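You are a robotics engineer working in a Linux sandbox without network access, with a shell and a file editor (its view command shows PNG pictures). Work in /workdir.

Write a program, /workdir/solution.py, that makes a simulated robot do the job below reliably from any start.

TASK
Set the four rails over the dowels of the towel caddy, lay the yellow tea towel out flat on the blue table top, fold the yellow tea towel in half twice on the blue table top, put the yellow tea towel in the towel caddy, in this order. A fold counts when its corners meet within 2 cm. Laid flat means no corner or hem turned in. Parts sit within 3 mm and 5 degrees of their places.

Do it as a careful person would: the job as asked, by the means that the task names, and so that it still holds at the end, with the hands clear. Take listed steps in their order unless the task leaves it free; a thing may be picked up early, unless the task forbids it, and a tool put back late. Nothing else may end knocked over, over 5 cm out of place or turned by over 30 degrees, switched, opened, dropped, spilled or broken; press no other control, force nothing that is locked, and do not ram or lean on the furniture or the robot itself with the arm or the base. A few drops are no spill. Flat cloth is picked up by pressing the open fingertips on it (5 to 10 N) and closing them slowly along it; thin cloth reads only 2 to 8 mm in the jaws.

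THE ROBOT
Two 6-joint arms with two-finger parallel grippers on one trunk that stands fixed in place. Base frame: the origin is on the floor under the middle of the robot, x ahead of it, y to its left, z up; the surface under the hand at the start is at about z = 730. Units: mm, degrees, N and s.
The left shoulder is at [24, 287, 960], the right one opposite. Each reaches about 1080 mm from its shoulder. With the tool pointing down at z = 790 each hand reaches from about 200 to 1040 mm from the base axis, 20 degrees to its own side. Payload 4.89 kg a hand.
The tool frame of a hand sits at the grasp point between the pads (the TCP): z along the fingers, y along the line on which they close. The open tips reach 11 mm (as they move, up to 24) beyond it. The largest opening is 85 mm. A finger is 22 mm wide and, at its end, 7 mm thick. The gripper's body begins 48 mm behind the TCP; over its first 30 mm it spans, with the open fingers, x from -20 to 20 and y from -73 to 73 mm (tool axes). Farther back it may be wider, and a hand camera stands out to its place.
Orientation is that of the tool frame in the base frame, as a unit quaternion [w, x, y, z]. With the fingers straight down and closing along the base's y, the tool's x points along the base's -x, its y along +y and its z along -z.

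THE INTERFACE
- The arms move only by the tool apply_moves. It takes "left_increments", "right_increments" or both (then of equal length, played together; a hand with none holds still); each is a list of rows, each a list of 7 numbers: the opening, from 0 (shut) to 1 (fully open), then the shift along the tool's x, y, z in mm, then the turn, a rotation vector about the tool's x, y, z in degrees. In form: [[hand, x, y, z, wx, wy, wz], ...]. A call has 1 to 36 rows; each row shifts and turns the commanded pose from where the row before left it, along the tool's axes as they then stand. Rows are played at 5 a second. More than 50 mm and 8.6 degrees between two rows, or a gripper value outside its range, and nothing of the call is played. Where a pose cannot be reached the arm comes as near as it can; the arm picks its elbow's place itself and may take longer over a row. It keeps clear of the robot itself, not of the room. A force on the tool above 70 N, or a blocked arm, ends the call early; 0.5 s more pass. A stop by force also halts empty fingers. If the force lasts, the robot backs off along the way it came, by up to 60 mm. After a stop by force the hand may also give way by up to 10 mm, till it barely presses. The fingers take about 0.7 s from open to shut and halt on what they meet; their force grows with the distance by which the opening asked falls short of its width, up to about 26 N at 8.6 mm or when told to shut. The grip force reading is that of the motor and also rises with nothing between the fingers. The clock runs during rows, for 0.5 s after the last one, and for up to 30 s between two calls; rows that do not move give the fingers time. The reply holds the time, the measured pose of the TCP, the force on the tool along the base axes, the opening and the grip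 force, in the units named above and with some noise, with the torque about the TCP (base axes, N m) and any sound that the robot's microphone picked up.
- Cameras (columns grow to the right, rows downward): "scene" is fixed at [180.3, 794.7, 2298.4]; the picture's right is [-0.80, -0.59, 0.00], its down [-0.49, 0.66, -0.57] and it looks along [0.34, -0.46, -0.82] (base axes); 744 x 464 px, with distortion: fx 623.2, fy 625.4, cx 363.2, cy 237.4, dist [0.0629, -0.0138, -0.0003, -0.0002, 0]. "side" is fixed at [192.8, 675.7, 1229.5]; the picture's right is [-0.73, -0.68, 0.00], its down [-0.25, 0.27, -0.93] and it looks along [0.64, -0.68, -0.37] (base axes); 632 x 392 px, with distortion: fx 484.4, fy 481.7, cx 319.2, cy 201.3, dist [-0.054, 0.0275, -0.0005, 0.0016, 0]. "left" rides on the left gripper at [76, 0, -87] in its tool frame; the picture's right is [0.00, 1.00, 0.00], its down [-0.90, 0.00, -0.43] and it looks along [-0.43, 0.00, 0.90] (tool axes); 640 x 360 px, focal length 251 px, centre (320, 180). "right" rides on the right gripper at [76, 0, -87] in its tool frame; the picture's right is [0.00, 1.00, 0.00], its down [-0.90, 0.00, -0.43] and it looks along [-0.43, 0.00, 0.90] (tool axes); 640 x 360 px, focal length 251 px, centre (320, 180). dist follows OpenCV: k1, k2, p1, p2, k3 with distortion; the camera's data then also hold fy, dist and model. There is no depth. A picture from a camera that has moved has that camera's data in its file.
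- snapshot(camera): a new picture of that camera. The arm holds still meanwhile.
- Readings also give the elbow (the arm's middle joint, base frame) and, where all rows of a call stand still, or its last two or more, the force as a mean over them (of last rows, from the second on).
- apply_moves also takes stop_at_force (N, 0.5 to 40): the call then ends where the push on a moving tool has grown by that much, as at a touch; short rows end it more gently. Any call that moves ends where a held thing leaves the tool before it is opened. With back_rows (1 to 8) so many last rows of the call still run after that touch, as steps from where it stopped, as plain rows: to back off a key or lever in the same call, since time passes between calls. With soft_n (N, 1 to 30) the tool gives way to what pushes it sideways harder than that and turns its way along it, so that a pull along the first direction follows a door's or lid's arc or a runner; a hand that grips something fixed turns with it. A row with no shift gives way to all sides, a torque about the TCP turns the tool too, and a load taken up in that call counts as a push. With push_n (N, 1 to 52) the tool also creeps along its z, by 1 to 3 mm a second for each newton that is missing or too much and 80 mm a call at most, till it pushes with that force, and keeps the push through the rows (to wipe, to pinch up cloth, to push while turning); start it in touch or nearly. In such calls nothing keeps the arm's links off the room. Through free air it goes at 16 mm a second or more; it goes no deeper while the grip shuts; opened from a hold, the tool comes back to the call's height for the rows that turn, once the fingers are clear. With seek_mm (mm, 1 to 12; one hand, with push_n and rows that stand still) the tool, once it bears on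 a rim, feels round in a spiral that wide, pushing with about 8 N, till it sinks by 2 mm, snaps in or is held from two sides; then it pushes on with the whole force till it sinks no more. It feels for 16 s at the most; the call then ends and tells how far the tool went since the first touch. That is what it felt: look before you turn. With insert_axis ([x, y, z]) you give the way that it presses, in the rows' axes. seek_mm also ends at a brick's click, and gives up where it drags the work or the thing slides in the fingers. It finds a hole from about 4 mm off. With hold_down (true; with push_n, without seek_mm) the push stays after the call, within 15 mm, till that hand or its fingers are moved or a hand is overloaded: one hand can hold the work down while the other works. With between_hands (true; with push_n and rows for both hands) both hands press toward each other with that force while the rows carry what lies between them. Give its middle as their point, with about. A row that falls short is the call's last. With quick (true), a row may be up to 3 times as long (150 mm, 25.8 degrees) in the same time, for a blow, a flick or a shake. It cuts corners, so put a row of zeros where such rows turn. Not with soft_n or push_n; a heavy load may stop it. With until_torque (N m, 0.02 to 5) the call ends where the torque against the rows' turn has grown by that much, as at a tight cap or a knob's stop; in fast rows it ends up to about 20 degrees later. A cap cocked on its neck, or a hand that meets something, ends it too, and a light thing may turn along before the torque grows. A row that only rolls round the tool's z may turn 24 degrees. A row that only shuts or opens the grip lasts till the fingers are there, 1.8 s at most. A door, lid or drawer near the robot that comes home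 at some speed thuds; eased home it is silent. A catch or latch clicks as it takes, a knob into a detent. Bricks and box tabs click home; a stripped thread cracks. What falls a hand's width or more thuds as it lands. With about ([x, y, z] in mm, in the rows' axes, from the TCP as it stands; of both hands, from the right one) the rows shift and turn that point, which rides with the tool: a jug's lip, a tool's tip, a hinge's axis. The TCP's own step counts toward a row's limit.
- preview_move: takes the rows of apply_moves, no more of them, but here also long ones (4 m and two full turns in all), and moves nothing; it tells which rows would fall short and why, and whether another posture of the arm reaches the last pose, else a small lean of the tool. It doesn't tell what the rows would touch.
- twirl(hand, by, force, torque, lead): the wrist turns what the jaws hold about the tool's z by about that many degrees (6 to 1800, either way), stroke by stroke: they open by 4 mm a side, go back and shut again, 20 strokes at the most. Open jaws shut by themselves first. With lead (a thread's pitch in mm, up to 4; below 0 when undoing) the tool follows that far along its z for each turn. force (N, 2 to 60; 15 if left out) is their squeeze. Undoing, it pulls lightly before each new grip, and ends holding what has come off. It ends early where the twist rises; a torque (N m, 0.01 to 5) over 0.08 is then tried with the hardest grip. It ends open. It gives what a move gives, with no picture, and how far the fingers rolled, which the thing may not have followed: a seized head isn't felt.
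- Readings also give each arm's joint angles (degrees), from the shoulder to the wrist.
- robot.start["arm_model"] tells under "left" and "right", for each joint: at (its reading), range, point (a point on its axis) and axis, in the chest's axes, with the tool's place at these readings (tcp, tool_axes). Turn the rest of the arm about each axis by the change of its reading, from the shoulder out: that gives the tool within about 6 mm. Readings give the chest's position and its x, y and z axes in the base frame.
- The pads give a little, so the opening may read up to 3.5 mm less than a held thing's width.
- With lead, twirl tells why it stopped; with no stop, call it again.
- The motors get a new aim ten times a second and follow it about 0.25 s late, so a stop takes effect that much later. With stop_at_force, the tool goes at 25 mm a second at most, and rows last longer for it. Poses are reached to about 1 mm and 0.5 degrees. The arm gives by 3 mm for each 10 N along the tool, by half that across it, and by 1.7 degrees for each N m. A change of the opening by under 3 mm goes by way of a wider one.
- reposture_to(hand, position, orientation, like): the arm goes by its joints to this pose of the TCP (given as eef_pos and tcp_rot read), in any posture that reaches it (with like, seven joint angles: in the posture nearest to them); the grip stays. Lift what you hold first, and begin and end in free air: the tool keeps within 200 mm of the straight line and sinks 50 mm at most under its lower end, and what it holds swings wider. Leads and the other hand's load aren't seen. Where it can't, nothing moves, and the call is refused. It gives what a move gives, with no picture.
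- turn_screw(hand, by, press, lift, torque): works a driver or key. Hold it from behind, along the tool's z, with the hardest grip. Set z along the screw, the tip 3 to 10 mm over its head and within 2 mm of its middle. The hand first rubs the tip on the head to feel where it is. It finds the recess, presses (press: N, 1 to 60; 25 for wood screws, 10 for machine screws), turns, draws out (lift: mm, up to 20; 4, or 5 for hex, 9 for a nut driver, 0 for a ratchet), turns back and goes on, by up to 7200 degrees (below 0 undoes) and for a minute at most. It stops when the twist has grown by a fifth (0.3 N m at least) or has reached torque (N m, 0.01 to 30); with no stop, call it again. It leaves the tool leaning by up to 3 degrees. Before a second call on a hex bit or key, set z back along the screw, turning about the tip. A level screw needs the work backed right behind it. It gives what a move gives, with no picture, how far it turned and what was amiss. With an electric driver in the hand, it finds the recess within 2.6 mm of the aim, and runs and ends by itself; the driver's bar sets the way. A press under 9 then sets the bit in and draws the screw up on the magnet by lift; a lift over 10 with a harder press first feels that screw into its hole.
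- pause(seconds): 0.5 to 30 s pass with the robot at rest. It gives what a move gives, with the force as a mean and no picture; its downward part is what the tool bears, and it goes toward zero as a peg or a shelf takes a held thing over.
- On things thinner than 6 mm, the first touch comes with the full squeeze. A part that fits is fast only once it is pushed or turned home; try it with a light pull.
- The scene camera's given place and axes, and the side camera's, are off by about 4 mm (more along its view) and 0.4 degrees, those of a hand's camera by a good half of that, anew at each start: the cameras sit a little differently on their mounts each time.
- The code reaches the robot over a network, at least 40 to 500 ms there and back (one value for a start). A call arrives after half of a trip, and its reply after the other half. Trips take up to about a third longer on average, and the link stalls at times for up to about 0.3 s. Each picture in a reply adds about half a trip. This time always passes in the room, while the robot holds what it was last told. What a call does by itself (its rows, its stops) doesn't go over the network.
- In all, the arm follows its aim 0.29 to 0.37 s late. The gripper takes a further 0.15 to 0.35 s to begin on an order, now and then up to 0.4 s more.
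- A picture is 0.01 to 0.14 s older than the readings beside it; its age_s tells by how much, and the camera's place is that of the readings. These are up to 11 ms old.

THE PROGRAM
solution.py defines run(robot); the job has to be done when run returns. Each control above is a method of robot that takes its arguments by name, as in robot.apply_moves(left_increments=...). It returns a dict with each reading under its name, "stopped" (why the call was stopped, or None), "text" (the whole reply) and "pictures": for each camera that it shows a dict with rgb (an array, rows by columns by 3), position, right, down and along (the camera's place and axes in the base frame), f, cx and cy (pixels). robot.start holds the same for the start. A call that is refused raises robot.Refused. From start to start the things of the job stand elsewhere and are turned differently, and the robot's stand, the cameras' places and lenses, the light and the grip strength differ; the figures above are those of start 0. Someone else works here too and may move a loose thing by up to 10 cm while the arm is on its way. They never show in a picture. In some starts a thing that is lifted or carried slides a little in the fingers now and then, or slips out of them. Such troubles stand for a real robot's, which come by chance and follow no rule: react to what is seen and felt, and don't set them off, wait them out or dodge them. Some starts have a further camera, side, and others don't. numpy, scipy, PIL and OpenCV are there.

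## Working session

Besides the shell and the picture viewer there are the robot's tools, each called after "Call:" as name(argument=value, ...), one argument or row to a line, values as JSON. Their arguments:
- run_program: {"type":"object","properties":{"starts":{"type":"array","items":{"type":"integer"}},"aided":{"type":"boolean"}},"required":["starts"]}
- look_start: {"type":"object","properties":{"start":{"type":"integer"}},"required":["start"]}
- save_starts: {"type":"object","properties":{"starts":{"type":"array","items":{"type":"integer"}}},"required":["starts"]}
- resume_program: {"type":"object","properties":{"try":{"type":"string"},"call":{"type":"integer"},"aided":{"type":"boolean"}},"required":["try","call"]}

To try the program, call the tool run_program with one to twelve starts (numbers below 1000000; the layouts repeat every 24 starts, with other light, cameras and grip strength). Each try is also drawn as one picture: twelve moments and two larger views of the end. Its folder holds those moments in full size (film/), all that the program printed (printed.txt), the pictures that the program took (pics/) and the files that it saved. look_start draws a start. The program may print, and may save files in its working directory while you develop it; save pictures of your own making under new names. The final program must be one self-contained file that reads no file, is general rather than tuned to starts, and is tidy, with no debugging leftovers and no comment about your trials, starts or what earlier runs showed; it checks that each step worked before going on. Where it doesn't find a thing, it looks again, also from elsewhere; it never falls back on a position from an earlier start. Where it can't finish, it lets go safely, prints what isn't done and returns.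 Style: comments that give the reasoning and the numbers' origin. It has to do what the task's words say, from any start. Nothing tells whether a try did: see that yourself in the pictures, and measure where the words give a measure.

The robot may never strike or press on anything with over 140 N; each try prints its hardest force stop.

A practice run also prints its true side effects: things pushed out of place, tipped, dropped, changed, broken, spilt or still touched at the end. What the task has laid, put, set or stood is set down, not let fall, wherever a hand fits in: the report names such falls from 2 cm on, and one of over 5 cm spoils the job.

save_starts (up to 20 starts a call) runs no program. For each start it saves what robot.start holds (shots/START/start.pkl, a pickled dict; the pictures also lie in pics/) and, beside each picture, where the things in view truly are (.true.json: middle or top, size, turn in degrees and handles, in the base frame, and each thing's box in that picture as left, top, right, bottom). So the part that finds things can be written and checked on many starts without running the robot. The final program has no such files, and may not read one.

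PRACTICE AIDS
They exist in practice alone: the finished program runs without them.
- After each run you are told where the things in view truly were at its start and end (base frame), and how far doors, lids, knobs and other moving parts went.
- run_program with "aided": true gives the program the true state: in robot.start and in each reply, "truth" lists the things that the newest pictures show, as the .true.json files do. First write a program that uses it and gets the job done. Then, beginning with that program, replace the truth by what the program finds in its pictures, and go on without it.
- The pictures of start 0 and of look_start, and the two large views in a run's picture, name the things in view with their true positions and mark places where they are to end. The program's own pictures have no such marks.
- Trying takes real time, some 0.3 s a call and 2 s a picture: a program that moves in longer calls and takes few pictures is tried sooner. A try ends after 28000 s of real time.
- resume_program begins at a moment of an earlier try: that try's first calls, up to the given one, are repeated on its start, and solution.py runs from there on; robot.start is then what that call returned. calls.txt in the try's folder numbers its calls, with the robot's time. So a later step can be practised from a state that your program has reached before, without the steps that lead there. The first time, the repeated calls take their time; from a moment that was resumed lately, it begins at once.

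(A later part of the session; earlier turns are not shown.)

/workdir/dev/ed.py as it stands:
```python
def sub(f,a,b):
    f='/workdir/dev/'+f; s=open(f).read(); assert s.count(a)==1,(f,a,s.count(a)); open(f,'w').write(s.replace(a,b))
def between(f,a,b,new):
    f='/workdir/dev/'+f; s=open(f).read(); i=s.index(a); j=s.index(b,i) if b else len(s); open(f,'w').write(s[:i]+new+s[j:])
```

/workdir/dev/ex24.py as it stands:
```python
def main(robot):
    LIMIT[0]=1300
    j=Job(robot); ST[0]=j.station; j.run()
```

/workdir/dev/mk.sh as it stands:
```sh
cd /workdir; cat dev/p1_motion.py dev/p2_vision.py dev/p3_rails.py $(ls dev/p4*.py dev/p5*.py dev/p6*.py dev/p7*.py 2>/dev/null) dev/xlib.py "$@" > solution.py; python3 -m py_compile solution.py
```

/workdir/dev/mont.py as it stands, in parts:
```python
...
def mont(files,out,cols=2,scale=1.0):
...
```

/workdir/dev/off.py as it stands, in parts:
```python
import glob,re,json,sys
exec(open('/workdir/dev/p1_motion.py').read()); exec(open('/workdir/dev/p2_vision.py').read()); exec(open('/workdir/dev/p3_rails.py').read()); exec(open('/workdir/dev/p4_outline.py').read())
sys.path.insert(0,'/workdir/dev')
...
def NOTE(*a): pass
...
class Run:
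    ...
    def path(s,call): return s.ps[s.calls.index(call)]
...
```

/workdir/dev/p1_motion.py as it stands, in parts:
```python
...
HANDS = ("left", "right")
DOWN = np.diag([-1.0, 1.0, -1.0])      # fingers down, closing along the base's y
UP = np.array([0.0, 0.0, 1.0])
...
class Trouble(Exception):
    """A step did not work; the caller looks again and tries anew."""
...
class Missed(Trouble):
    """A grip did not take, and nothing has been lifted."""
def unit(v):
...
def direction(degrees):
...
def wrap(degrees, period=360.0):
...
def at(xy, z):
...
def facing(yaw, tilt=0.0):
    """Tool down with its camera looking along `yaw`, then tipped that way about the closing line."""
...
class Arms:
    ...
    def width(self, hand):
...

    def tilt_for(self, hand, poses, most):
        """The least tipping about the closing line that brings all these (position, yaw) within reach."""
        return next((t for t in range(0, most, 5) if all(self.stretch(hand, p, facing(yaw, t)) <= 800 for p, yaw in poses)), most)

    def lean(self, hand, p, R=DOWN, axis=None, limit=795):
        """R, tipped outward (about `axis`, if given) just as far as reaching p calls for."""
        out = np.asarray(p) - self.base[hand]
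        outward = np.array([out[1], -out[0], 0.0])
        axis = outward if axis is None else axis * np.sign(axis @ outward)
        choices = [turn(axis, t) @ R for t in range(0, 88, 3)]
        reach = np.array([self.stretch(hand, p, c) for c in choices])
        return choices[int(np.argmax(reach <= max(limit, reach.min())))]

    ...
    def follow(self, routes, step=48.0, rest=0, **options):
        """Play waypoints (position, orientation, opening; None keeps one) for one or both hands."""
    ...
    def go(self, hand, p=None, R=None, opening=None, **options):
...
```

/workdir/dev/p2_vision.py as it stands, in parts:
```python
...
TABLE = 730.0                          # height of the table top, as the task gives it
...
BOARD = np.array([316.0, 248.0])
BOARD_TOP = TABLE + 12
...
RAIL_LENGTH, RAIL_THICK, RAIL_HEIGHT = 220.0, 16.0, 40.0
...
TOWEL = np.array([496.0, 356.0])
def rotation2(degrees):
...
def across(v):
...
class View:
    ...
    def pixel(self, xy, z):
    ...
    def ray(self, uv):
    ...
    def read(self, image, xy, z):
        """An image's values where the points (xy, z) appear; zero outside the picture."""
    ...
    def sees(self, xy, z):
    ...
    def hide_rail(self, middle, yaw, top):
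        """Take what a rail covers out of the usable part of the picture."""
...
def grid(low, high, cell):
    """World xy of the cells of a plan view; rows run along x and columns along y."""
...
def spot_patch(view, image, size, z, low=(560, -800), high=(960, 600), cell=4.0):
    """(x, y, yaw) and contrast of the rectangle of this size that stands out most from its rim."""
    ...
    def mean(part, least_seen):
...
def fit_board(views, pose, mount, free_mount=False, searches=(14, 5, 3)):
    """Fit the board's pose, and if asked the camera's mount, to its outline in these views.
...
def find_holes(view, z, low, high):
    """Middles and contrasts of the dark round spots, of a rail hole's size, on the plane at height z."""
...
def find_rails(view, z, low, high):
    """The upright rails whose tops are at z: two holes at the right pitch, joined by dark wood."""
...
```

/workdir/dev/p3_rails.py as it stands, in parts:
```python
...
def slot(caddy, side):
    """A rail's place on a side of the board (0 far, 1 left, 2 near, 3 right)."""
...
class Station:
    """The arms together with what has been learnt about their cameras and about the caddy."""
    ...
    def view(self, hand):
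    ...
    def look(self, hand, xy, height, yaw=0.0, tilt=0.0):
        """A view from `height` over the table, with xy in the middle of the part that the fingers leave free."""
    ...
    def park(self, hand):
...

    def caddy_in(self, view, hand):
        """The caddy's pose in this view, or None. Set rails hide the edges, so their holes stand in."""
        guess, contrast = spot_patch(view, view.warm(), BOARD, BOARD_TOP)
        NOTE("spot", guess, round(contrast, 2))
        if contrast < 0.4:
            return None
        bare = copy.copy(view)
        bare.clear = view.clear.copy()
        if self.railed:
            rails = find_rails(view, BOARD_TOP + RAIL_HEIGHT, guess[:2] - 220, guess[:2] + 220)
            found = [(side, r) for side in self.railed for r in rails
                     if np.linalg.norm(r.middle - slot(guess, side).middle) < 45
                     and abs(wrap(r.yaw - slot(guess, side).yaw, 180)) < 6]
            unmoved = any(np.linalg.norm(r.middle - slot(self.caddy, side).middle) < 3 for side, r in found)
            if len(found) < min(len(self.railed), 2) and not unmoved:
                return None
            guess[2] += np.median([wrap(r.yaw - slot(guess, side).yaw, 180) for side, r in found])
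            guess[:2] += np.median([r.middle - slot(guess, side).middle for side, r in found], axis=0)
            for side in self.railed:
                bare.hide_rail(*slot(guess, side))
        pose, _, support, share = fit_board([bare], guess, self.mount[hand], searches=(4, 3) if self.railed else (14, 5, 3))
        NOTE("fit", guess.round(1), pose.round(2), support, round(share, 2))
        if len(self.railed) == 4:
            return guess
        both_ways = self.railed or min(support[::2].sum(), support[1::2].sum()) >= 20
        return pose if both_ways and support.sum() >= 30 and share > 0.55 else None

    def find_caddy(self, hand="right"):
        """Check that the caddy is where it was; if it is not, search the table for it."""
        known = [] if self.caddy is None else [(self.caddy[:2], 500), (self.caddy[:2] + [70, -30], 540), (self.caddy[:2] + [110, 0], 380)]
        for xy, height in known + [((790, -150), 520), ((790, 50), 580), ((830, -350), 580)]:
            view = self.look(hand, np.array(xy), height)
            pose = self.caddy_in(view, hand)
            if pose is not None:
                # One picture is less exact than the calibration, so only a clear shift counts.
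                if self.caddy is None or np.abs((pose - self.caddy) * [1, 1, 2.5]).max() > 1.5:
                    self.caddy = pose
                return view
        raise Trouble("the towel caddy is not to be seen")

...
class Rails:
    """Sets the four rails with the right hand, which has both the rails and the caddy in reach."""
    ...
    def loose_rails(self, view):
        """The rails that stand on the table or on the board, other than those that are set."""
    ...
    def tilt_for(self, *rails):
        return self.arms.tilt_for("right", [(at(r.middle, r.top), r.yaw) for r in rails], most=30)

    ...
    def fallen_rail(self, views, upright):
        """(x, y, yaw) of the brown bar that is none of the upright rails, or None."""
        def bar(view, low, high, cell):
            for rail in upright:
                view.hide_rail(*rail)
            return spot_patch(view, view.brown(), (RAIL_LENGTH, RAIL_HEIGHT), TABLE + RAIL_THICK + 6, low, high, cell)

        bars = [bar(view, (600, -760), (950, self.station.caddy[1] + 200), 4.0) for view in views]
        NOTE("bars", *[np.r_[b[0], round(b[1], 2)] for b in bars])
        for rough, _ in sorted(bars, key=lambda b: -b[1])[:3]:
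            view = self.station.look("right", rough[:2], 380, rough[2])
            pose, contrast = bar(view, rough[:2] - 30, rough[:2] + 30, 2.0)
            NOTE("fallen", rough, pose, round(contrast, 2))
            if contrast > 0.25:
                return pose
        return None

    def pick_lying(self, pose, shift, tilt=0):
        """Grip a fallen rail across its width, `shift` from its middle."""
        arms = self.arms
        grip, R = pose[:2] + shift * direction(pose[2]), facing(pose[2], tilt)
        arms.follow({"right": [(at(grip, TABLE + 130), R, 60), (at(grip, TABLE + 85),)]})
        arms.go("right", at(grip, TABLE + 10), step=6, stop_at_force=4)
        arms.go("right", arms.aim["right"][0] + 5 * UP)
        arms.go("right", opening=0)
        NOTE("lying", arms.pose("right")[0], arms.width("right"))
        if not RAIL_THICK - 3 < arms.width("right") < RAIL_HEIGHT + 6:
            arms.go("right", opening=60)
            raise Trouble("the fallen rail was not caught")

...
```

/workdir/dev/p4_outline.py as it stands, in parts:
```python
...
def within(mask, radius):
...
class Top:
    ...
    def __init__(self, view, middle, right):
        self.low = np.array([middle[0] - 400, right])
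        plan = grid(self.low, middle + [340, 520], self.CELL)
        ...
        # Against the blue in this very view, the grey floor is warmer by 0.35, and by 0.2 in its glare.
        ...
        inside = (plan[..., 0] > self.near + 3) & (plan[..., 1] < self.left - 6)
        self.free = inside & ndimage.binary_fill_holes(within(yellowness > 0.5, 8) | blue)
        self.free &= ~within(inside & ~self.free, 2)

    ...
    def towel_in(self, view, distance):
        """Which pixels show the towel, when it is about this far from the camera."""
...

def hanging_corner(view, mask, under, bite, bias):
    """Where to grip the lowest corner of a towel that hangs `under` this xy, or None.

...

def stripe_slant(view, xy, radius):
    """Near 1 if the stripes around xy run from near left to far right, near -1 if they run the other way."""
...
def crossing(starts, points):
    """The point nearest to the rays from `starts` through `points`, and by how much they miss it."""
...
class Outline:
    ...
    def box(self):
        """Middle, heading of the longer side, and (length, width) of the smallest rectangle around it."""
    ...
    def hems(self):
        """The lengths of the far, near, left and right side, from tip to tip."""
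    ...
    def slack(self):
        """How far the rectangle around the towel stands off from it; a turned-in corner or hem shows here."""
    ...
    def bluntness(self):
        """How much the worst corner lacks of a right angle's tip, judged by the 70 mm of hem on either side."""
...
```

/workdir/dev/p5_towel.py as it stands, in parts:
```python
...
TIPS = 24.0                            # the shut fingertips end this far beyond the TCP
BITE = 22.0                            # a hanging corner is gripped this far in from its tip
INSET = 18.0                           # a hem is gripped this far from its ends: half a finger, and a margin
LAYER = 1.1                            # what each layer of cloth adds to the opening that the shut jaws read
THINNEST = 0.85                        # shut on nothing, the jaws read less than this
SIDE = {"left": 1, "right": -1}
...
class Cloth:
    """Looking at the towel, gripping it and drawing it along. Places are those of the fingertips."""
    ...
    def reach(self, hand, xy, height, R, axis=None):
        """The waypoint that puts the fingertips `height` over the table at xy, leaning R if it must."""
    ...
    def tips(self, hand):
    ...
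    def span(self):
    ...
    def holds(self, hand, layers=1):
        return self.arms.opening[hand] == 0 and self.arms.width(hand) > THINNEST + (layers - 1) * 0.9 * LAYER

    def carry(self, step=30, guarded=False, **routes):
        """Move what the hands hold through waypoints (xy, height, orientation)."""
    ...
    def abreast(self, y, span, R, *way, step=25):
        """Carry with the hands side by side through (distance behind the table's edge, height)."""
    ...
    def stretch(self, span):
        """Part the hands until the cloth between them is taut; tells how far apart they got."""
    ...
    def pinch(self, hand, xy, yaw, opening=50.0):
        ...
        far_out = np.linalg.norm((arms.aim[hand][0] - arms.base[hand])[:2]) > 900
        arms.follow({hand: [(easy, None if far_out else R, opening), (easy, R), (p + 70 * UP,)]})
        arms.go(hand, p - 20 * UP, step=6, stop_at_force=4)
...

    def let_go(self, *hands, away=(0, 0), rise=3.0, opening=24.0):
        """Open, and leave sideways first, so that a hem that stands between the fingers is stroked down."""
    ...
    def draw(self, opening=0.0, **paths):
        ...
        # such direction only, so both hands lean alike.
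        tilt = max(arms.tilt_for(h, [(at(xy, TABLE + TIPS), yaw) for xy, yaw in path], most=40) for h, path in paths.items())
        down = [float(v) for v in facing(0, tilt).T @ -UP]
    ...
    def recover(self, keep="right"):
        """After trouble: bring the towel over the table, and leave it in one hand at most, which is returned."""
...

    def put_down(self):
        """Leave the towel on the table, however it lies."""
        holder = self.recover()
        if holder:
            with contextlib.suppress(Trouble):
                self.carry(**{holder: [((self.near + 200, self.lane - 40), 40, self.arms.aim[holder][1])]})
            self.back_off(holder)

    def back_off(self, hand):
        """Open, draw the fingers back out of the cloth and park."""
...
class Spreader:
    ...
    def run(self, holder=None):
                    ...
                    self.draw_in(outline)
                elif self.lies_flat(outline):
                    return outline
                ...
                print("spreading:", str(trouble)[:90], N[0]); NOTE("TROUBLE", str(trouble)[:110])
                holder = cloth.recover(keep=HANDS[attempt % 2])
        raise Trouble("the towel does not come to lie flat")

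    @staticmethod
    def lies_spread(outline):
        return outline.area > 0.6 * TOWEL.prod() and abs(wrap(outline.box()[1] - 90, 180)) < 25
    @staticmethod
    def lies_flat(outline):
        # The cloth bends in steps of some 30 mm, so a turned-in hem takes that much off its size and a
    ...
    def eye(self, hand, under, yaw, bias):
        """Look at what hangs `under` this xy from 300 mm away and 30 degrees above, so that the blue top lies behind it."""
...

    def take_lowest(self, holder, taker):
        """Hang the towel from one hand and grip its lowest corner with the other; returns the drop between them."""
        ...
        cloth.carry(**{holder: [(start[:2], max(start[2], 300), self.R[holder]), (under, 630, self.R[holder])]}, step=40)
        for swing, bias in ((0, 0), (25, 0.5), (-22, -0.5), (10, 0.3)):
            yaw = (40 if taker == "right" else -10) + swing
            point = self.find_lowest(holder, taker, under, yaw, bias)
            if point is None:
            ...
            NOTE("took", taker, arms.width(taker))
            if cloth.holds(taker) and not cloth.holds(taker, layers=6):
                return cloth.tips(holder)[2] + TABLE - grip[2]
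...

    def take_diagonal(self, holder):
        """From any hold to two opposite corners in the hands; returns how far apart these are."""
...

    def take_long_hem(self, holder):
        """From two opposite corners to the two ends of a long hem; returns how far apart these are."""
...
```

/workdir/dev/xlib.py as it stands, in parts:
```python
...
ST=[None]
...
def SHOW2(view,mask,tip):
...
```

```bash
cd /workdir && cat > /tmp/ed2.py <<'E'
import sys; sys.path.insert(0,'/workdir/dev')
from ed import *
between('p2_vision.py','    def hide_rail','\n\ndef grid','''    def hide_rail(self, middle, yaw, top, margin=0.0):
        """Take what a rail covers, and a margin round its foot, out of the usable part of the picture."""
        signs = np.array([[1, 1], [1, -1], [-1, -1], [-1, 1]])
        head, foot = (middle + signs * (np.array([RAIL_LENGTH, RAIL_THICK]) / 2 + m) @ rotation2(-yaw) for m in (0, margin))
        outline = np.vstack([self.pixel(head, top), self.pixel(foot, top - RAIL_HEIGHT)])
        cv2.fillConvexPoly(self.clear, cv2.convexHull(np.clip(outline, -9999, 9999).round().astype(np.int32)), 0.0)

    # Against the table the board measures redness 0.4 and yellowness 0.55, a rail 0.45 and 0.35,
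    # the towel 0.4 and 0.85. Glare and shade move these by some 0.15.
    def warm(self):
        return np.clip((self.redness + self.yellowness - 0.35) / 0.4, 0, 1)

    def paleness(self):
        return self.yellowness + 0.2 * self.light

    def brown(self, board):
        """How much each pixel looks like a rail, which is at least 0.24 less pale than the `board`."""
        return np.clip((self.redness - 0.15) / 0.17, 0, 1) * np.clip((board - self.paleness() - 0.07) / 0.14, 0, 1)
''')
between('p3_rails.py','        def bar(view, low','        NOTE("bars"','''        caddy = self.station.caddy
        board = np.median(views[0].read(views[0].paleness(), caddy[:2] + grid((-100, -90), (101, 91), 5.0), BOARD_TOP))

        def bar(view, low, high, cell):
            for rail in upright:
                view.hide_rail(*rail, margin=12)                    # its shadow looks just as brown
            return spot_patch(view, view.brown(board), (RAIL_LENGTH, RAIL_HEIGHT), TABLE + RAIL_THICK + 6, low, high, cell)

        bars = [bar(view, (600, -760), (950, caddy[1] + 200), 4.0) for view in views]
''')
E
python3 /tmp/ed2.py; cat > /tmp/e5.py <<'E'
exec(open('/workdir/dev/off.py').read())
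from multiprocessing import Pool
def job(d):
    out=[]
    r=Run(d); caddy=None; railed=[]; fit=None
    for i,l in enumerate(r.notes):
        w=l.split()
        if len(w)<2: continue
        g=re.findall(r'\[([^\]]*)\]',l)
        if w[1]=='CAL': caddy=np.array(g[1].split(),float)
        if w[1]=='side': last=int(w[2])
        if w[1]=='fit': fit=int(g[0])
        if w[1]=='seat' and last not in railed: railed.append(last)
        if w[1]=='bars' and int(g[0])<190:
            views=[r.view(c) for c in r.calls if fit<=c<=int(g[0])]
            class S: pass
            st=S(); st.caddy=caddy; st.railed=set(railed); st.arms=None
            R=Rails(st); standing=[]
            for v in views: standing+=[x for x in R.loose_rails(v) if all(np.linalg.norm(x.middle-s.middle)>15 for s in standing)]
            up=standing+[slot(caddy,s) for s in railed]
            board=np.median(views[0].read(views[0].paleness(), caddy[:2] + grid((-100, -90), (101, 91), 5.0), BOARD_TOP))
            B=[]
            for v in views:
                for x in up: v.hide_rail(*x,margin=12)
                p,c=spot_patch(v,v.brown(board),(220,40),TABLE+22,(600,-760),(950,caddy[1]+200),4.0); B.append('%d,%d,%d:%.2f'%(*p,c))
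            out.append('%s %s board %.2f %s\n      was %s | %s'%(d[5:],g[0],board,B,r.notes[i+1][:70],r.notes[i+2][-12:]))
    return out
with Pool(8) as p:
    for o in p.map(job,sorted(glob.glob('runs/04[59]_*'))):
        for l in o: print(l)
E
python3 /tmp/e5.py
```

```text
045_start26 70 board 0.61 ['844,-192,6:0.82', '844,-196,6:0.81', '844,-200,6:0.81', '820,-204,6:0.76', '844,-192,6:0.84']
      was [72] fallen [ 844. -192.    6.] [ 842. -196.    6.] 0.86 |  754.3] 39.9
045_start26 91 board 0.58 ['788,-28,0:0.81', '788,-28,0:0.72', '792,-28,0:0.66', '788,-28,3:0.64', '792,-24,0:0.89']
      was [93] fallen [796. -28.   0.] [786. -26.   0.] 0.57 |  766.1] 40.0
045_start32 62 board 0.57 ['924,-36,87:0.41', '908,-20,-90:0.51', '924,-28,-90:0.65', '604,-636,-90:0.45', '924,-36,87:0.59']
      was [64] fallen [904. -20. -90.] [920. -32. -87.] 0.53 |  767.9] 42.9
045_start32 83 board 0.56 ['800,-24,0:0.77', '800,-28,0:0.63', '800,-28,6:0.53', '800,-28,0:0.59', '808,-24,0:0.76']
      was [85] fallen [792. -28.   6.] [794. -26.  -9.] 0.34 |  766.5] 40.1
049_start39 94 board 0.52 ['800,-304,-3:0.52', '808,-308,-9:0.61', '840,-312,-12:0.59', '804,-304,0:0.62', '800,-304,-6:0.51']
      was [96] fallen [ 908. -236.   87.] [ 912.  -238.    85.5] 0.36 |   804.8] 0.0
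049_start39 114 board 0.51 ['804,-304,0:0.54', '792,-304,-6:0.68', '840,-312,-12:0.59', '804,-308,-9:0.63', '800,-304,-9:0.53']
      was [116] fallen [ 656. -244.  -90.] [ 662. -240.   84.] 0.26 |   805.3] 0.2
049_start39 164 board 0.51 ['800,-304,0:0.57', '812,-308,-9:0.67', '840,-312,-12:0.59', '804,-308,-9:0.65', '800,-304,-6:0.60']
      was [166] fallen [ 752. -136.    0.] [ 738.  -128.    -4.5] 0.4 |   805. ] 0.0
049_start39 184 board 0.51 ['800,-304,0:0.56', '808,-308,-9:0.62', '840,-312,-12:0.60', '804,-304,0:0.63', '800,-304,-12:0.50']
      was [186] fallen [ 748. -136.    0.] [ 736.  -128.    -4.5] 0.39 |  766.1] 17.5
049_start44 124 board 0.58 ['804,-352,0:0.62', '800,-356,0:0.69', '800,-356,0:0.92', '800,-356,0:0.91', '804,-352,0:0.81']
      was [126] fallen [ 800. -356.    0.] [ 824. -348.    0.] 0.4 |  766.4] 15.8
```

```bash
cd /workdir && g(){ echo "== $1"; python3 - "$@" <<'E'
import sys,re
s,a,b=sys.argv[1],int(sys.argv[2]),int(sys.argv[3])
for l in open('runs/049_start%s/moves.log'%s):
    m=re.search(r'\] \S+ \S+ (\S+) (\d+) ',l)
    if m and a<=int(m[2])<=b: print(l[:150].rstrip())
E
}; g 48 212 216; g 37 215 218; g 47 202 205; grep -h -B3 "near side" runs/049_start4[16]/notes.log | cut -c1-160; grep -h " pinch " runs/049_*/notes.log | awk '{print $3,$NF}' | sort | awk '{a[$1]=a[$1]" "$2} END{for(k in a)print k,a[k]}'
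```

```text
== 48
right 0.3 [876.9  18.9 913.2] [878.1, 19.2, 912.0] [-0.5, -0.6, 0.1] 39.4 0.0 416.3 212
right 0.4 [714.6 222.6 823.9] [714.7, 223.6, 825.1] [0.0, -0.1, 0.5] 49.6 0.0 422.6 213
right 0.3 [714.6 222.6 733.9] [716.2, 224.0, 753.1] [1.0, -0.1, 1.3] 50.2 0.3 426.6 214 stopped in row 14 (right hand): the force on the tool changed
right 0.1 [716.2 224.  753.1] [717.3, 224.2, 756.2] [0.6, -0.9, 7.8] 0.0 36.3 429.6 215
right 0.2 [717.3 224.2 768.2] [716.0, 223.5, 763.0] [0.0, -0.5, 0.2] 0.0 36.3 430.6 216
== 37
left 0.2 [752.8 498.1 824. ] [750.2, 498.6, 823.2] [0.1, 0.0, 0.2] 44.5 0.1 461.1 215
left 0.2 [752.8 498.1 734. ] [751.0, 497.8, 753.2] [0.5, 0.7, 1.6] 45.2 0.4 465.1 216 stopped in row 14 (left hand): the force on the tool changed by
left 0.4 [751.  497.8 753.2] [750.8, 497.5, 756.1] [-0.1, -1.3, 6.4] 1.1 2.6 472.4 217
left 0.3 [750.8 497.5 768.1] [750.7, 497.4, 764.0] [0.3, -0.1, 0.1] 0.0 0.1 473.5 218
== 47
left 0.3 [704.5 405.5 824. ] [707.2, 408.5, 821.5] [-0.4, 0.5, 0.1] 44.9 0.0 396.2 202
left 0.3 [704.5 405.5 734. ] [707.0, 408.0, 753.4] [0.2, -0.7, 2.4] 45.2 0.1 400.1 203 stopped in row 13 (left hand): the force on the tool changed by
left 0.5 [707.  408.  753.4] [707.4, 408.4, 755.7] [-1.6, 0.7, 8.3] 1.3 32.9 403.7 204
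left 0.3 [707.4 408.4 767.7] [706.9, 408.6, 764.3] [0.4, 0.3, -0.1] 0.8 32.7 404.6 205
[242] ends {'left': 534, 'right': 39}
[242] TRUE edge [[856,37,745],[834,488,732],[569,532,719],[572,46,718]] 0.84 754.0 [285, 452, 269, 486]
[246] overhang 1 6 [2.4, 0.1] [array([0.2, 0.5, 0.8]), array([ 0.1,  0.4, -0.2])]
[252] TROUBLE the fingers did not get all of the near side
--
[585] ends {'left': 653, 'right': 190}
[585] TRUE edge [[568,168,716],[609,618,731],[848,634,731],[891,181,752]] 0.91 752.0 [325, 452, 240, 456]
[589] overhang 1 6 [0.2, 2.0] [array([ 0.5, -0.2, -0.7]), array([-0.8, -0.2, -0.4])]
[595] TROUBLE the fingers did not get all of the near side
left  0.0 0.8 1.3 1.5 1.5 1.6 1.7 1.8 1.9 1.9 1.9 2.0 2.1 2.1 2.1 2.2 2.2 2.3 2.3 2.3 2.3 2.4 2.4 2.4 2.4 2.4 2.4 2.4 2.5 2.5 2.5 2.5 2.5 2.5 2.5 2.5 2.5 2.7 2.7 2.7 2.7 2.7 2.8 2.8 2.8 2.8 2.8 2.8 2.9 2.9 2.9 2.9 2.9 3.1 3.1 3.2 3.2 3.2 3.2 3.5 3.5 3.7 3.7 4.0 5.1 6.1
the  cloth cloth cloth
right  0.0 1.2 1.9 2.0 2.1 2.2 2.4 2.4 2.4 2.4 2.5 2.5 2.5 2.5 2.6 2.6 2.7 2.7 2.7 2.7 2.9 2.9 3.0 3.1 3.5
```

```bash
cd /workdir && cp dev/p*.py dev/old/ && cat > /tmp/ed3.py <<'E'
import sys; sys.path.insert(0,'/workdir/dev')
from ed import *
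# --- caddy by its rails
between('p3_rails.py','    def caddy_in','    def find_caddy','''    def caddy_by_rails(self, view):
        """The caddy's pose that explains the holes of most set rails, or None."""
        last = self.caddy
        rails = find_rails(view, BOARD_TOP + RAIL_HEIGHT, last[:2] - 280, last[:2] + 280)

        def poses(near, mm, degrees):
            """The poses close to this one that would put a set rail where one is seen."""
            for side, rail in itertools.product(self.railed, rails):
                yaw = near[2] + wrap(rail.yaw - slot(near, side).yaw, 180)
                xy = rail.middle - slot(np.array([0, 0, yaw]), side).middle
                if np.linalg.norm(xy - near[:2]) < mm and abs(yaw - near[2]) < degrees:
                    yield np.r_[xy, yaw]

        groups = [list(poses(pose, 6, 3)) for pose in poses(last, 140, 40)]
        best = max(groups, key=lambda group: len(group) - np.linalg.norm(group[0] - last) / 200, default=[])
        # One rail of several could as well be a loose one, unless it is just where it was.
        enough = best and (len(best) >= min(len(self.railed), 2) or np.linalg.norm(best[0] - last) < 3)
        return np.median(best, axis=0) if enough else None

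    def caddy_in(self, view, hand):
        """The caddy's pose in this view, or None. Set rails hide the edges, so their holes stand in."""
        bare = copy.copy(view)
        bare.clear = view.clear.copy()
        if self.railed:
            guess = self.caddy_by_rails(view)
            NOTE("byrails", guess)
            if guess is None or len(self.railed) == 4:
                return guess
            for side in self.railed:
                bare.hide_rail(*slot(guess, side))
        else:
            guess, contrast = spot_patch(view, view.warm(), BOARD, BOARD_TOP)
            if contrast < 0.4:
                return None
        pose, _, support, share = fit_board([bare], guess, self.mount[hand], searches=(4, 3) if self.railed else (14, 5, 3))
        NOTE("fit", guess.round(1), pose.round(2), support, round(share, 2))
        both_ways = self.railed or min(support[::2].sum(), support[1::2].sum()) >= 20
        return pose if both_ways and support.sum() >= 30 and share > 0.55 else None

''')
sub('p3_rails.py','if contrast > 0.25:','if contrast > 0.35:')
sub('p3_rails.py','''        arms.go("right", arms.aim["right"][0] + 5 * UP)
        arms.go("right", opening=0)
        NOTE("lying"''','''        if arms.pose("right")[0][2] > TABLE + 60:                   # shutting here could lift a set rail off
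            raise Trouble("the fingers met something beside the fallen rail")
        arms.go("right", arms.aim["right"][0] + 5 * UP)
        arms.go("right", opening=0)
        NOTE("lying"''')
# --- tilt
between('p1_motion.py','    def tilt_for','    def lean','''    def tilt_for(self, poses, most):
        """The least tipping about the closing line that best brings all these (hand, position, yaw) within reach."""
        return min(range(0, most + 1, 5), key=lambda tilt: max(800, *(self.stretch(h, p, facing(yaw, tilt)) for h, p, yaw in poses)))

''')
sub('p3_rails.py','self.arms.tilt_for("right", [(at(r.middle, r.top), r.yaw) for r in rails], most=30)','self.arms.tilt_for([("right", at(r.middle, r.top), r.yaw) for r in rails], most=30)')
sub('p5_towel.py','tilt = max(arms.tilt_for(h, [(at(xy, TABLE + TIPS), yaw) for xy, yaw in path], most=40) for h, path in paths.items())','tilt = arms.tilt_for([(h, at(xy, TABLE + TIPS), yaw) for h, path in paths.items() for xy, yaw in path], most=40)')
# --- top
sub('p4_outline.py','''        self.free = inside & ndimage.binary_fill_holes(within(yellowness > 0.5, 8) | blue)
''','''        # Only the back of the top is shared with other things, such as the leaflet.
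        self.free = inside & ndimage.binary_fill_holes(within(yellowness > 0.5, 8) | blue | (plan[..., 0] < self.near + 360))
''')
# --- layers
sub('p5_towel.py','''LAYER = 1.1                            # what each layer of cloth adds to the opening that the shut jaws read''','''LAYER = 0.7                            # the least that a further layer of cloth adds to what the shut jaws read''')
sub('p5_towel.py','(layers - 1) * 0.9 * LAYER','(layers - 1) * LAYER')
sub('p5_towel.py','not cloth.holds(taker, layers=6)','not cloth.holds(taker, layers=8)')
# --- pinch retry
between('p5_towel.py','        arms.follow({hand: [(easy, None if far_out','    def let_go','''        arms.follow({hand: [(easy, None if far_out else R, opening), (easy, R)]})
        down = [float(v) for v in R.T @ -UP]
        for force in (7, 9):
            arms.go(hand, p + 45 * UP, R, opening)
            arms.go(hand, p - 20 * UP, step=6, stop_at_force=4)
            arms.follow({hand: [(None, None, opening * k / 3) for k in (3, 2, 1, 0)]}, push_n=force, insert_axis=down)
            with contextlib.suppress(Slipped):
                arms.go(hand, arms.aim[hand][0] + 12 * UP, R)
            NOTE("pinch", hand, np.round(xy), round(yaw), arms.width(hand))
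            if self.holds(hand):
                return
            arms.go(hand, opening=opening)
        raise Missed("the pinch took no cloth")

''')
between('p5_towel.py','    def put_down','    def back_off','''    def put_down(self):
        """Leave the towel on the table, however it lies. With the fingers down, what is draped over them slides off."""
        holder = self.recover()
        if holder:
            with contextlib.suppress(Trouble):
                self.carry(**{holder: [((self.near + 130, self.lane - 20), 330, DOWN), ((self.near + 190, self.lane - 60), 35, DOWN)]})
            self.back_off(holder)

''')
# --- spreader loop
sub('p5_towel.py','''                holder = cloth.recover(keep=HANDS[attempt % 2])
''','''                # Trouble twice with the towel in hand means that it hangs badly; it is then taken up afresh.
                holder = cloth.put_down() if holder else cloth.recover(keep=HANDS[attempt % 2])
''')
sub('p5_towel.py','elif self.lies_flat(outline):','elif self.lies_flat(outline, ease=max(attempt - 8, 0) / 16):')
between('p5_towel.py','    def lies_flat','    @staticmethod\n    def near_hem_open','''    def lies_flat(outline, ease):
        # The cloth bends in steps of some 30 mm, so a turned-in hem takes that much off its size and a
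        # turned-in corner 20 mm off the tip. Blur adds 5 mm to the size and rounds a tip by up to 12,
        # or more in poor light, for which `ease` (0 to 1) allows.
        sized = (np.abs(outline.box()[2] - TOWEL - 5) < 13).all() and (outline.hems() > (0.96 - 0.02 * ease) * TOWEL.repeat(2)).all()
        return sized and outline.slack() < 22 and outline.bluntness() < 12.5 + 4 * ease

''')
# --- hanging corner
between('p4_outline.py','def hanging_corner','def stripe_slant','''def hanging_corners(view, mask, under, bite):
    """Where to grip the lowest corner of a towel that hangs `under` this xy, or None.

    One view gives only the ray; the point is where that ray passes the line the towel hangs on. Two corners
    may hang equally low, so further choices follow, which favour the one side and the other more and more.
    """
    rays = view.ray(np.argwhere(mask)[:, ::-1])
    ahead = under - view.position[:2]
    points = view.position + rays * (ahead @ ahead / (rays[:, :2] @ ahead))[:, None]
    points = points[np.linalg.norm(points[:, :2] - under, axis=1) < 160]
    if len(points) < 100:
        return None
    grips = []
    for bias in (0, 0.5, -0.5, 1.1, -1.1):
        tip = points[np.argmin(points[:, 2] + bias * points[:, :2] @ across(unit(ahead)))]
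        near = points[np.linalg.norm(points - tip, axis=1) < 1.5 * bite]
        grips.append(tip + bite * unit(near.mean(0) - tip + UP))
    return grips


''')
between('p5_towel.py','    def eye','    def take_lowest','''    def eye(self, hand, under, yaw):
        """Look at what hangs `under` this xy from 300 mm away and 30 degrees above, so that the blue top lies behind it."""
        view = self.station.look(hand, under + 178 * direction(yaw), 240, yaw, tilt=52)
        mask = self.cloth.top.towel_in(view, 300)
        grips = hanging_corners(view, mask, under, BITE)
        SHOW2(view, mask, grips and grips[0])
        return view.position, grips

    def hang(self, holder, under, height, step=20):
        self.cloth.carry(**{holder: [(under, height, self.R[holder])]}, step=step)

    def find_lowest(self, holder, taker, under, yaw):
        """Bring the lowest corner close over the table and find it in two views; None if they disagree."""
        for tolerance in (30, 30, 45, 60, np.inf):
            first, seen = self.eye(taker, under, yaw - 18)
            too_high = seen[0][2] - TABLE - 85 if seen else 110
            if seen and abs(too_high) < tolerance:
                break
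            height = self.cloth.tips(holder)[2] - too_high
            if not 280 < height < 700:
                raise Trouble("the towel does not hang free")
            self.hang(holder, under, height)
        second, again = self.eye(taker, under, yaw + 18)
        for pair in zip(seen or [], again or []):
            point, miss = crossing((first, second), pair)
            NOTE("tip", point.round(), "miss", round(miss, 1), "length", round(self.cloth.tips(holder)[2] + TABLE - point[2]))
            if miss < 8 and np.linalg.norm(point[:2] - under) < 130 and TABLE + 30 < point[2] < TABLE + 190:
                return point
        return None

''')
sub('p5_towel.py','for swing, bias in ((0, 0), (25, 0.5), (-22, -0.5), (10, 0.3)):','for swing in (0, 25, -22, 10):')
sub('p5_towel.py','self.find_lowest(holder, taker, under, yaw, bias)','self.find_lowest(holder, taker, under, yaw)')
between('p5_towel.py','    def take_diagonal','    def take_long_hem','''    def level(self, taker, drop, span, height):
        """Bring the hands side by side. They part first, or the lower one would come up under the cloth."""
        cloth = self.cloth
        low = cloth.tips(taker)[2] + 50
        high = low + np.sqrt(max((0.88 * drop) ** 2 - span ** 2, 0))
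        cloth.carry(**{h: [((cloth.near + 180, cloth.lane - 30 + SIDE[h] * span / 2), z, self.R[h])
                           for z in (low if h == taker else max(high, height), height)] for h in HANDS})

    def take_diagonal(self, holder):
        """From any hold to two opposite corners in the hands; returns how far apart these are."""
        cloth, arms = self.cloth, self.arms
        self.R[holder] = arms.aim[holder][1]
        for handed in range(4):
            taker = HANDS[holder == "left"]
            drop = self.take_lowest(holder, taker)
            self.level(taker, drop, max(0.6 * drop, 220), 320)
            # The diagonal is 610 mm, less two bites; a long hem would end under 480.
            if handed and drop > 440:
                cloth.abreast(cloth.lane - 30, drop - 70, self.R, (180, 350), step=30)
                if cloth.stretch(600) > 490:
                    return cloth.span()
                cloth.abreast(cloth.lane - 30, 0.6 * drop, self.R, (180, 320), step=30)
            p, R = arms.aim[holder]
            arms.follow({holder: [(None, None, 60), (p - 60 * R[:, 2],), (p - 120 * R[:, 2] + 60 * UP,)]})
            holder = taker
        raise Trouble("two opposite corners were not found")

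''')
E
python3 /tmp/ed3.py && cat > /tmp/e6.py <<'E'
exec(open('/workdir/dev/off.py').read())
from multiprocessing import Pool
def job(d):
    r=Run(d); caddy=None; railed=[]; out=[]
    class St(Station):
        def __init__(s): pass
    st=St(); st.mount=r.mount
    for i,l in enumerate(r.notes):
        w=l.split()
        if len(w)<2: continue
        g=re.findall(r'\[([^\]]*)\]',l)
        if w[1]=='CAL': caddy=np.array(g[1].split(),float)
        if w[1]=='side': last=int(w[2])
        if w[1]=='seat' and last not in railed: railed.append(last)
        if w[1]=='spot' and railed:
            st.railed=set(railed); v=r.view(int(g[0])); s=''
            for shift in ((0,0,0),(60,-70,8)):
                st.caddy=caddy+shift; p=st.caddy_in(v,'right')
                s+='-' if p is None else '+' if np.abs(p-caddy).max()<4 else str((p-caddy).round().astype(int))
            out.append('%d%s'%(len(railed),s))
    return d[-2:]+' '+' '.join(out)
with Pool(8) as p: print('\n'.join(p.map(job,sorted(glob.glob('runs/049_*')))))
E
python3 /tmp/e6.py
```

```text
37 1++ 2++ 3++ 3+- 3+- 3++ 3+- 4++ 4+- 4+- 4++ 4+- 4++
38 1++ 2++ 3++ 4++ 4+- 4+- 4++ 4+- 4++ 4++ 4+- 4+- 4++ 4+- 4++ 4++ 4+- 4+- 4++ 4+- 4++ 4++ 4-- 4-- 4++ 4-- 4++
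39 1++ 2++ 2++ 2++ 2++ 3++ 3++ 3[ -8 -23  -2][ -8 -23  -2] 3-- 3[ -8 -23  -2][ -8 -23  -2] 3[ -8 -23  -2][ -8 -23  -2] 3[ -8 -23  -2][ -8 -23  -2] 3[ -8 -23  -2][ -8 -23  -2] 3-- 3-- 3-- 3-- 3-- 3-- 3-- 3-- 3-- 3-- 3-- 3--
40 1++ 2+- 3++ 4++ 4++ 4+- 4+- 4++ 4+- 4++ 4++ 4+- 4+- 4++ 4+- 4++ 4++ 4+- 4+- 4++ 4+- 4++
41 1++ 2+- 3++ 4++ 4+- 4+- 4++ 4+- 4++ 4++ 4+- 4+- 4++ 4+- 4++ 4++ 4+- 4+- 4++ 4+- 4++
42 1++ 2+- 3++ 4++ 4+- 4+- 4++ 4++ 4-- 4+- 4++
43 1++ 1++ 2+- 3++ 3++ 4++ 4++
44 1++ 1++ 2++ 2++ 2+- 2+- 2++ 2+- 2+- 2[-2  8  0][-2  8  0] 3[-2  8  1][-2  8  1] 4[-1  9  0][-1  9  0] 4[-1 10  0][-1 10  0] 4[-1  9  0][-1  9  0] 4[-2 10  0][-2 10  0] 4[-1 10  0][-1 10  0] 4[-2  9  0][-2  9  0] 4[-1  9  0][-1  9  0] 4[-2  9  0][-2  9  0]
45 1++ 2++ 3++ 3++ 3++ 4++ 4+- 4+- 4++ 4+- 4++ 4++ 4+- 4+- 4++ 4+- 4++ 4++ 4+- 4+- 4++ 4+- 4++
46 1++ 2+- 3++ 3++ 4++ 4+- 4+- 4++ 4+- 4++ 4++ 4+- 4+- 4++
47 1++ 2++ 3++ 3+- 3+- 3++ 4++ 4+- 4+- 4++ 4+- 4++ 4++ 4+- 4+- 4++ 4+- 4++ 4++ 4+- 4+- 4++ 4+- 4++
48 1++ 1++ 2++ 2++ 3++ 4++ 4+- 4+- 4++ 4+- 4++ 4++ 4+- 4+- 4++ 4+- 4++ 4++ 4+- 4+- 4++ 4+- 4++
```

```bash
cd /workdir && cat > /tmp/e7.py <<'E'
exec(open('/workdir/dev/off.py').read())
r=Run('runs/049_start41'); ims=[]
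for c in (341,343,345):
    v=r.view(c); lo=np.array([560,-330.]); hi=np.array([1000,90.])
    print(c,[(x.middle.round().tolist(),round(x.yaw)) for x in find_rails(v,782,lo,hi)])
    H=find_holes(v,782,lo,hi); print([(h[0].round().tolist(),round(float(h[1]),2)) for h in H if h[1]>0.06 and h[0][0]<950])
    plan=grid(lo,hi,1.); img=np.stack([v.read(v.rgb[...,k],plan,782) for k in (2,1,0)],-1); img[~v.sees(plan,782)]*=0.4
    ims.append(np.clip(img*1.3,0,255).astype(np.uint8)[::-1,::-1].copy())
mont(ims,'/tmp/m.jpg',3,1.1)
E
python3 /tmp/e7.py
```

```text
341 [([784.0, -243.0], 0), ([784.0, -10.0], 0), ([935.0, -127.0], 90)]
[([635.0, -195.0], 0.36), ([635.0, -55.0], 0.34), ([649.0, -25.0], 0.12), ([650.0, -220.0], 0.1), ([678.0, -230.0], 0.16), ([678.0, -23.0], 0.13), ([713.0, -243.0], 0.22), ([714.0, -10.0], 0.25), ([854.0, -244.0], 0.25), ([855.0, -11.0], 0.21), ([911.0, -226.0], 0.12), ([911.0, -28.0], 0.13), ([935.0, -197.0], 0.16), ([936.0, -57.0], 0.15), ([941.0, -21.0], 0.08)]
343 [([935.0, -126.0], 89)]
[([853.0, -243.0], 0.2), ([854.0, -10.0], 0.25), ([915.0, -228.0], 0.13), ([915.0, -29.0], 0.08), ([934.0, -197.0], 0.17), ([936.0, -56.0], 0.19)]
345 [([935.0, -126.0], 89)]
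[([827.0, 36.0], 0.06), ([849.0, 29.0], 0.07), ([853.0, -243.0], 0.26), ([854.0, -10.0], 0.28), ([895.0, -228.0], 0.07), ([898.0, -14.0], 0.06), ([915.0, -223.0], 0.1), ([916.0, -31.0], 0.08), ([934.0, -197.0], 0.18), ([936.0, -56.0], 0.19)]
```

View /tmp/m.jpg

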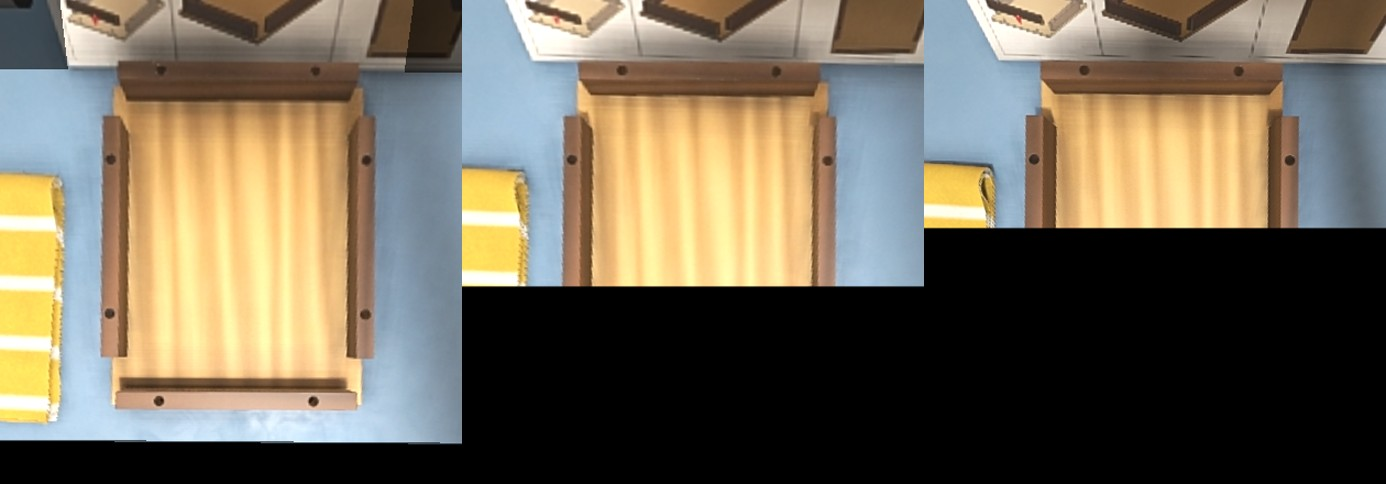

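```bash
cd /workdir && python3 - <<'E'
import sys; sys.path.insert(0,'/workdir/dev')
from ed import *
sub('p3_rails.py','''        known = [] if self.caddy is None else [(self.caddy[:2], 500), (self.caddy[:2] + [70, -30], 540), (self.caddy[:2] + [110, 0], 380)]
''','''        nearby = (((0, 0), 500), ((70, -30), 540), ((-60, 30), 480), ((110, 0), 380))
        known = [] if self.caddy is None else [(self.caddy[:2] + offset, height) for offset, height in nearby]
''')
E
cat > dev/ex26.py <<'E'
def main(robot):
    st=Station(robot); ST[0]=st; a=st.arms
    c=Cloth.__new__(Cloth); c.station=st; c.arms=a
    for gy in (284,310):
      middle=np.array([700.,388+gy-284]); goal=np.array([845.,gy]); angle=90
      paths={h: [(middle + np.sin(k * np.pi / 2) * (goal - middle) + arm * direction((1 - k) * angle), -k * angle) for k in np.linspace(0, 1, 7)] for h, arm in (("left", 90), ("right", -160))}
      tilt=a.tilt_for([(h, at(xy, TABLE + TIPS), yaw) for h, path in paths.items() for xy, yaw in path], most=40); print('tilt',tilt)
      for h in HANDS: st.park(h)
      try:
        a.follow({h:[c.reach(h,xy,105,facing(yaw,tilt)) for xy,yaw in paths[h]] for h in HANDS},step=30)
        print([np.degrees(np.arccos(-a.aim[h][1][2,2])).round() for h in HANDS])
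        for up in (20,40,60,90,130,200):
            xy,yaw=paths['right'][-1]
            a.follow({'right':[c.reach('right',xy,105+up,facing(yaw,tilt))]}); print('ok',up)
      except Trouble as e: print(e)
      st.park('left')
E
sh dev/mk.sh dev/ex26.py
```

```text
(no output)
```

Call:
run_program(
  starts=[43],
  aided=true,
)

```text
start 43: the program ran to its end; ended at 25 s after 14 calls; force stops 0; side effects: none; picture: runs/050_start43/film.png
truly, at the start (base frame, mm): caddy rail middle [785.0, -220.0, 750.0], turned 4.0 degrees; caddy rail middle [753.0, -463.0, 750.0], turned -17.0 degrees; caddy rail middle [834.0, -307.0, 750.0], turned 8.0 degrees; caddy rail middle [868.0, -385.0, 750.0], turned -178.0 degrees; yellow tea towel middle [844.0, 374.0, 753.0], its own corners [[910.0, 443.0, 731.0], [926.0, 321.0, 733.0], [854.0, 331.0, 805.0], [834.0, 475.0, 737.0]], 22% lying open; blue table top top [860.0, 110.0, 730.0], turned -90.0 degrees; towel caddy top [785.0, -25.0, 742.0], turned -90.0 degrees; towel caddy middle [785.0, -25.0, 743.0], turned -90.0 degrees
truly, at the end (base frame, mm): caddy rail middle [785.0, -220.0, 750.0], turned 4.0 degrees; caddy rail middle [753.0, -463.0, 750.0], turned -17.0 degrees; caddy rail middle [834.0, -307.0, 750.0], turned 8.0 degrees; caddy rail middle [868.0, -385.0, 750.0], turned -178.0 degrees; yellow tea towel middle [844.0, 374.0, 753.0], its own corners [[910.0, 443.0, 731.0], [926.0, 321.0, 733.0], [854.0, 331.0, 805.0], [834.0, 475.0, 737.0]], 22% lying open; blue table top top [860.0, 110.0, 730.0], turned -90.0 degrees; towel caddy top [785.0, -25.0, 742.0], turned -90.0 degrees; towel caddy middle [785.0, -25.0, 743.0], turned -90.0 degrees
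tilt 0
[np.float64(0.0), np.float64(12.0)]
ok 20
ok 40
ok 60
ok 90
ok 130
ok 200
CRASH Trouble('left hand out of reach, approached as far as the arm can: row 4 (row 4: the arm would meet the other arm; short by 23.0 mm and 5.0 degrees)') 14
```

```bash
cd /workdir && sed -i 's/LIMIT\[0\]=1300/LIMIT[0]=1150/' dev/ex24.py && sh dev/mk.sh dev/ex24.py
```

```text
(no output)
```

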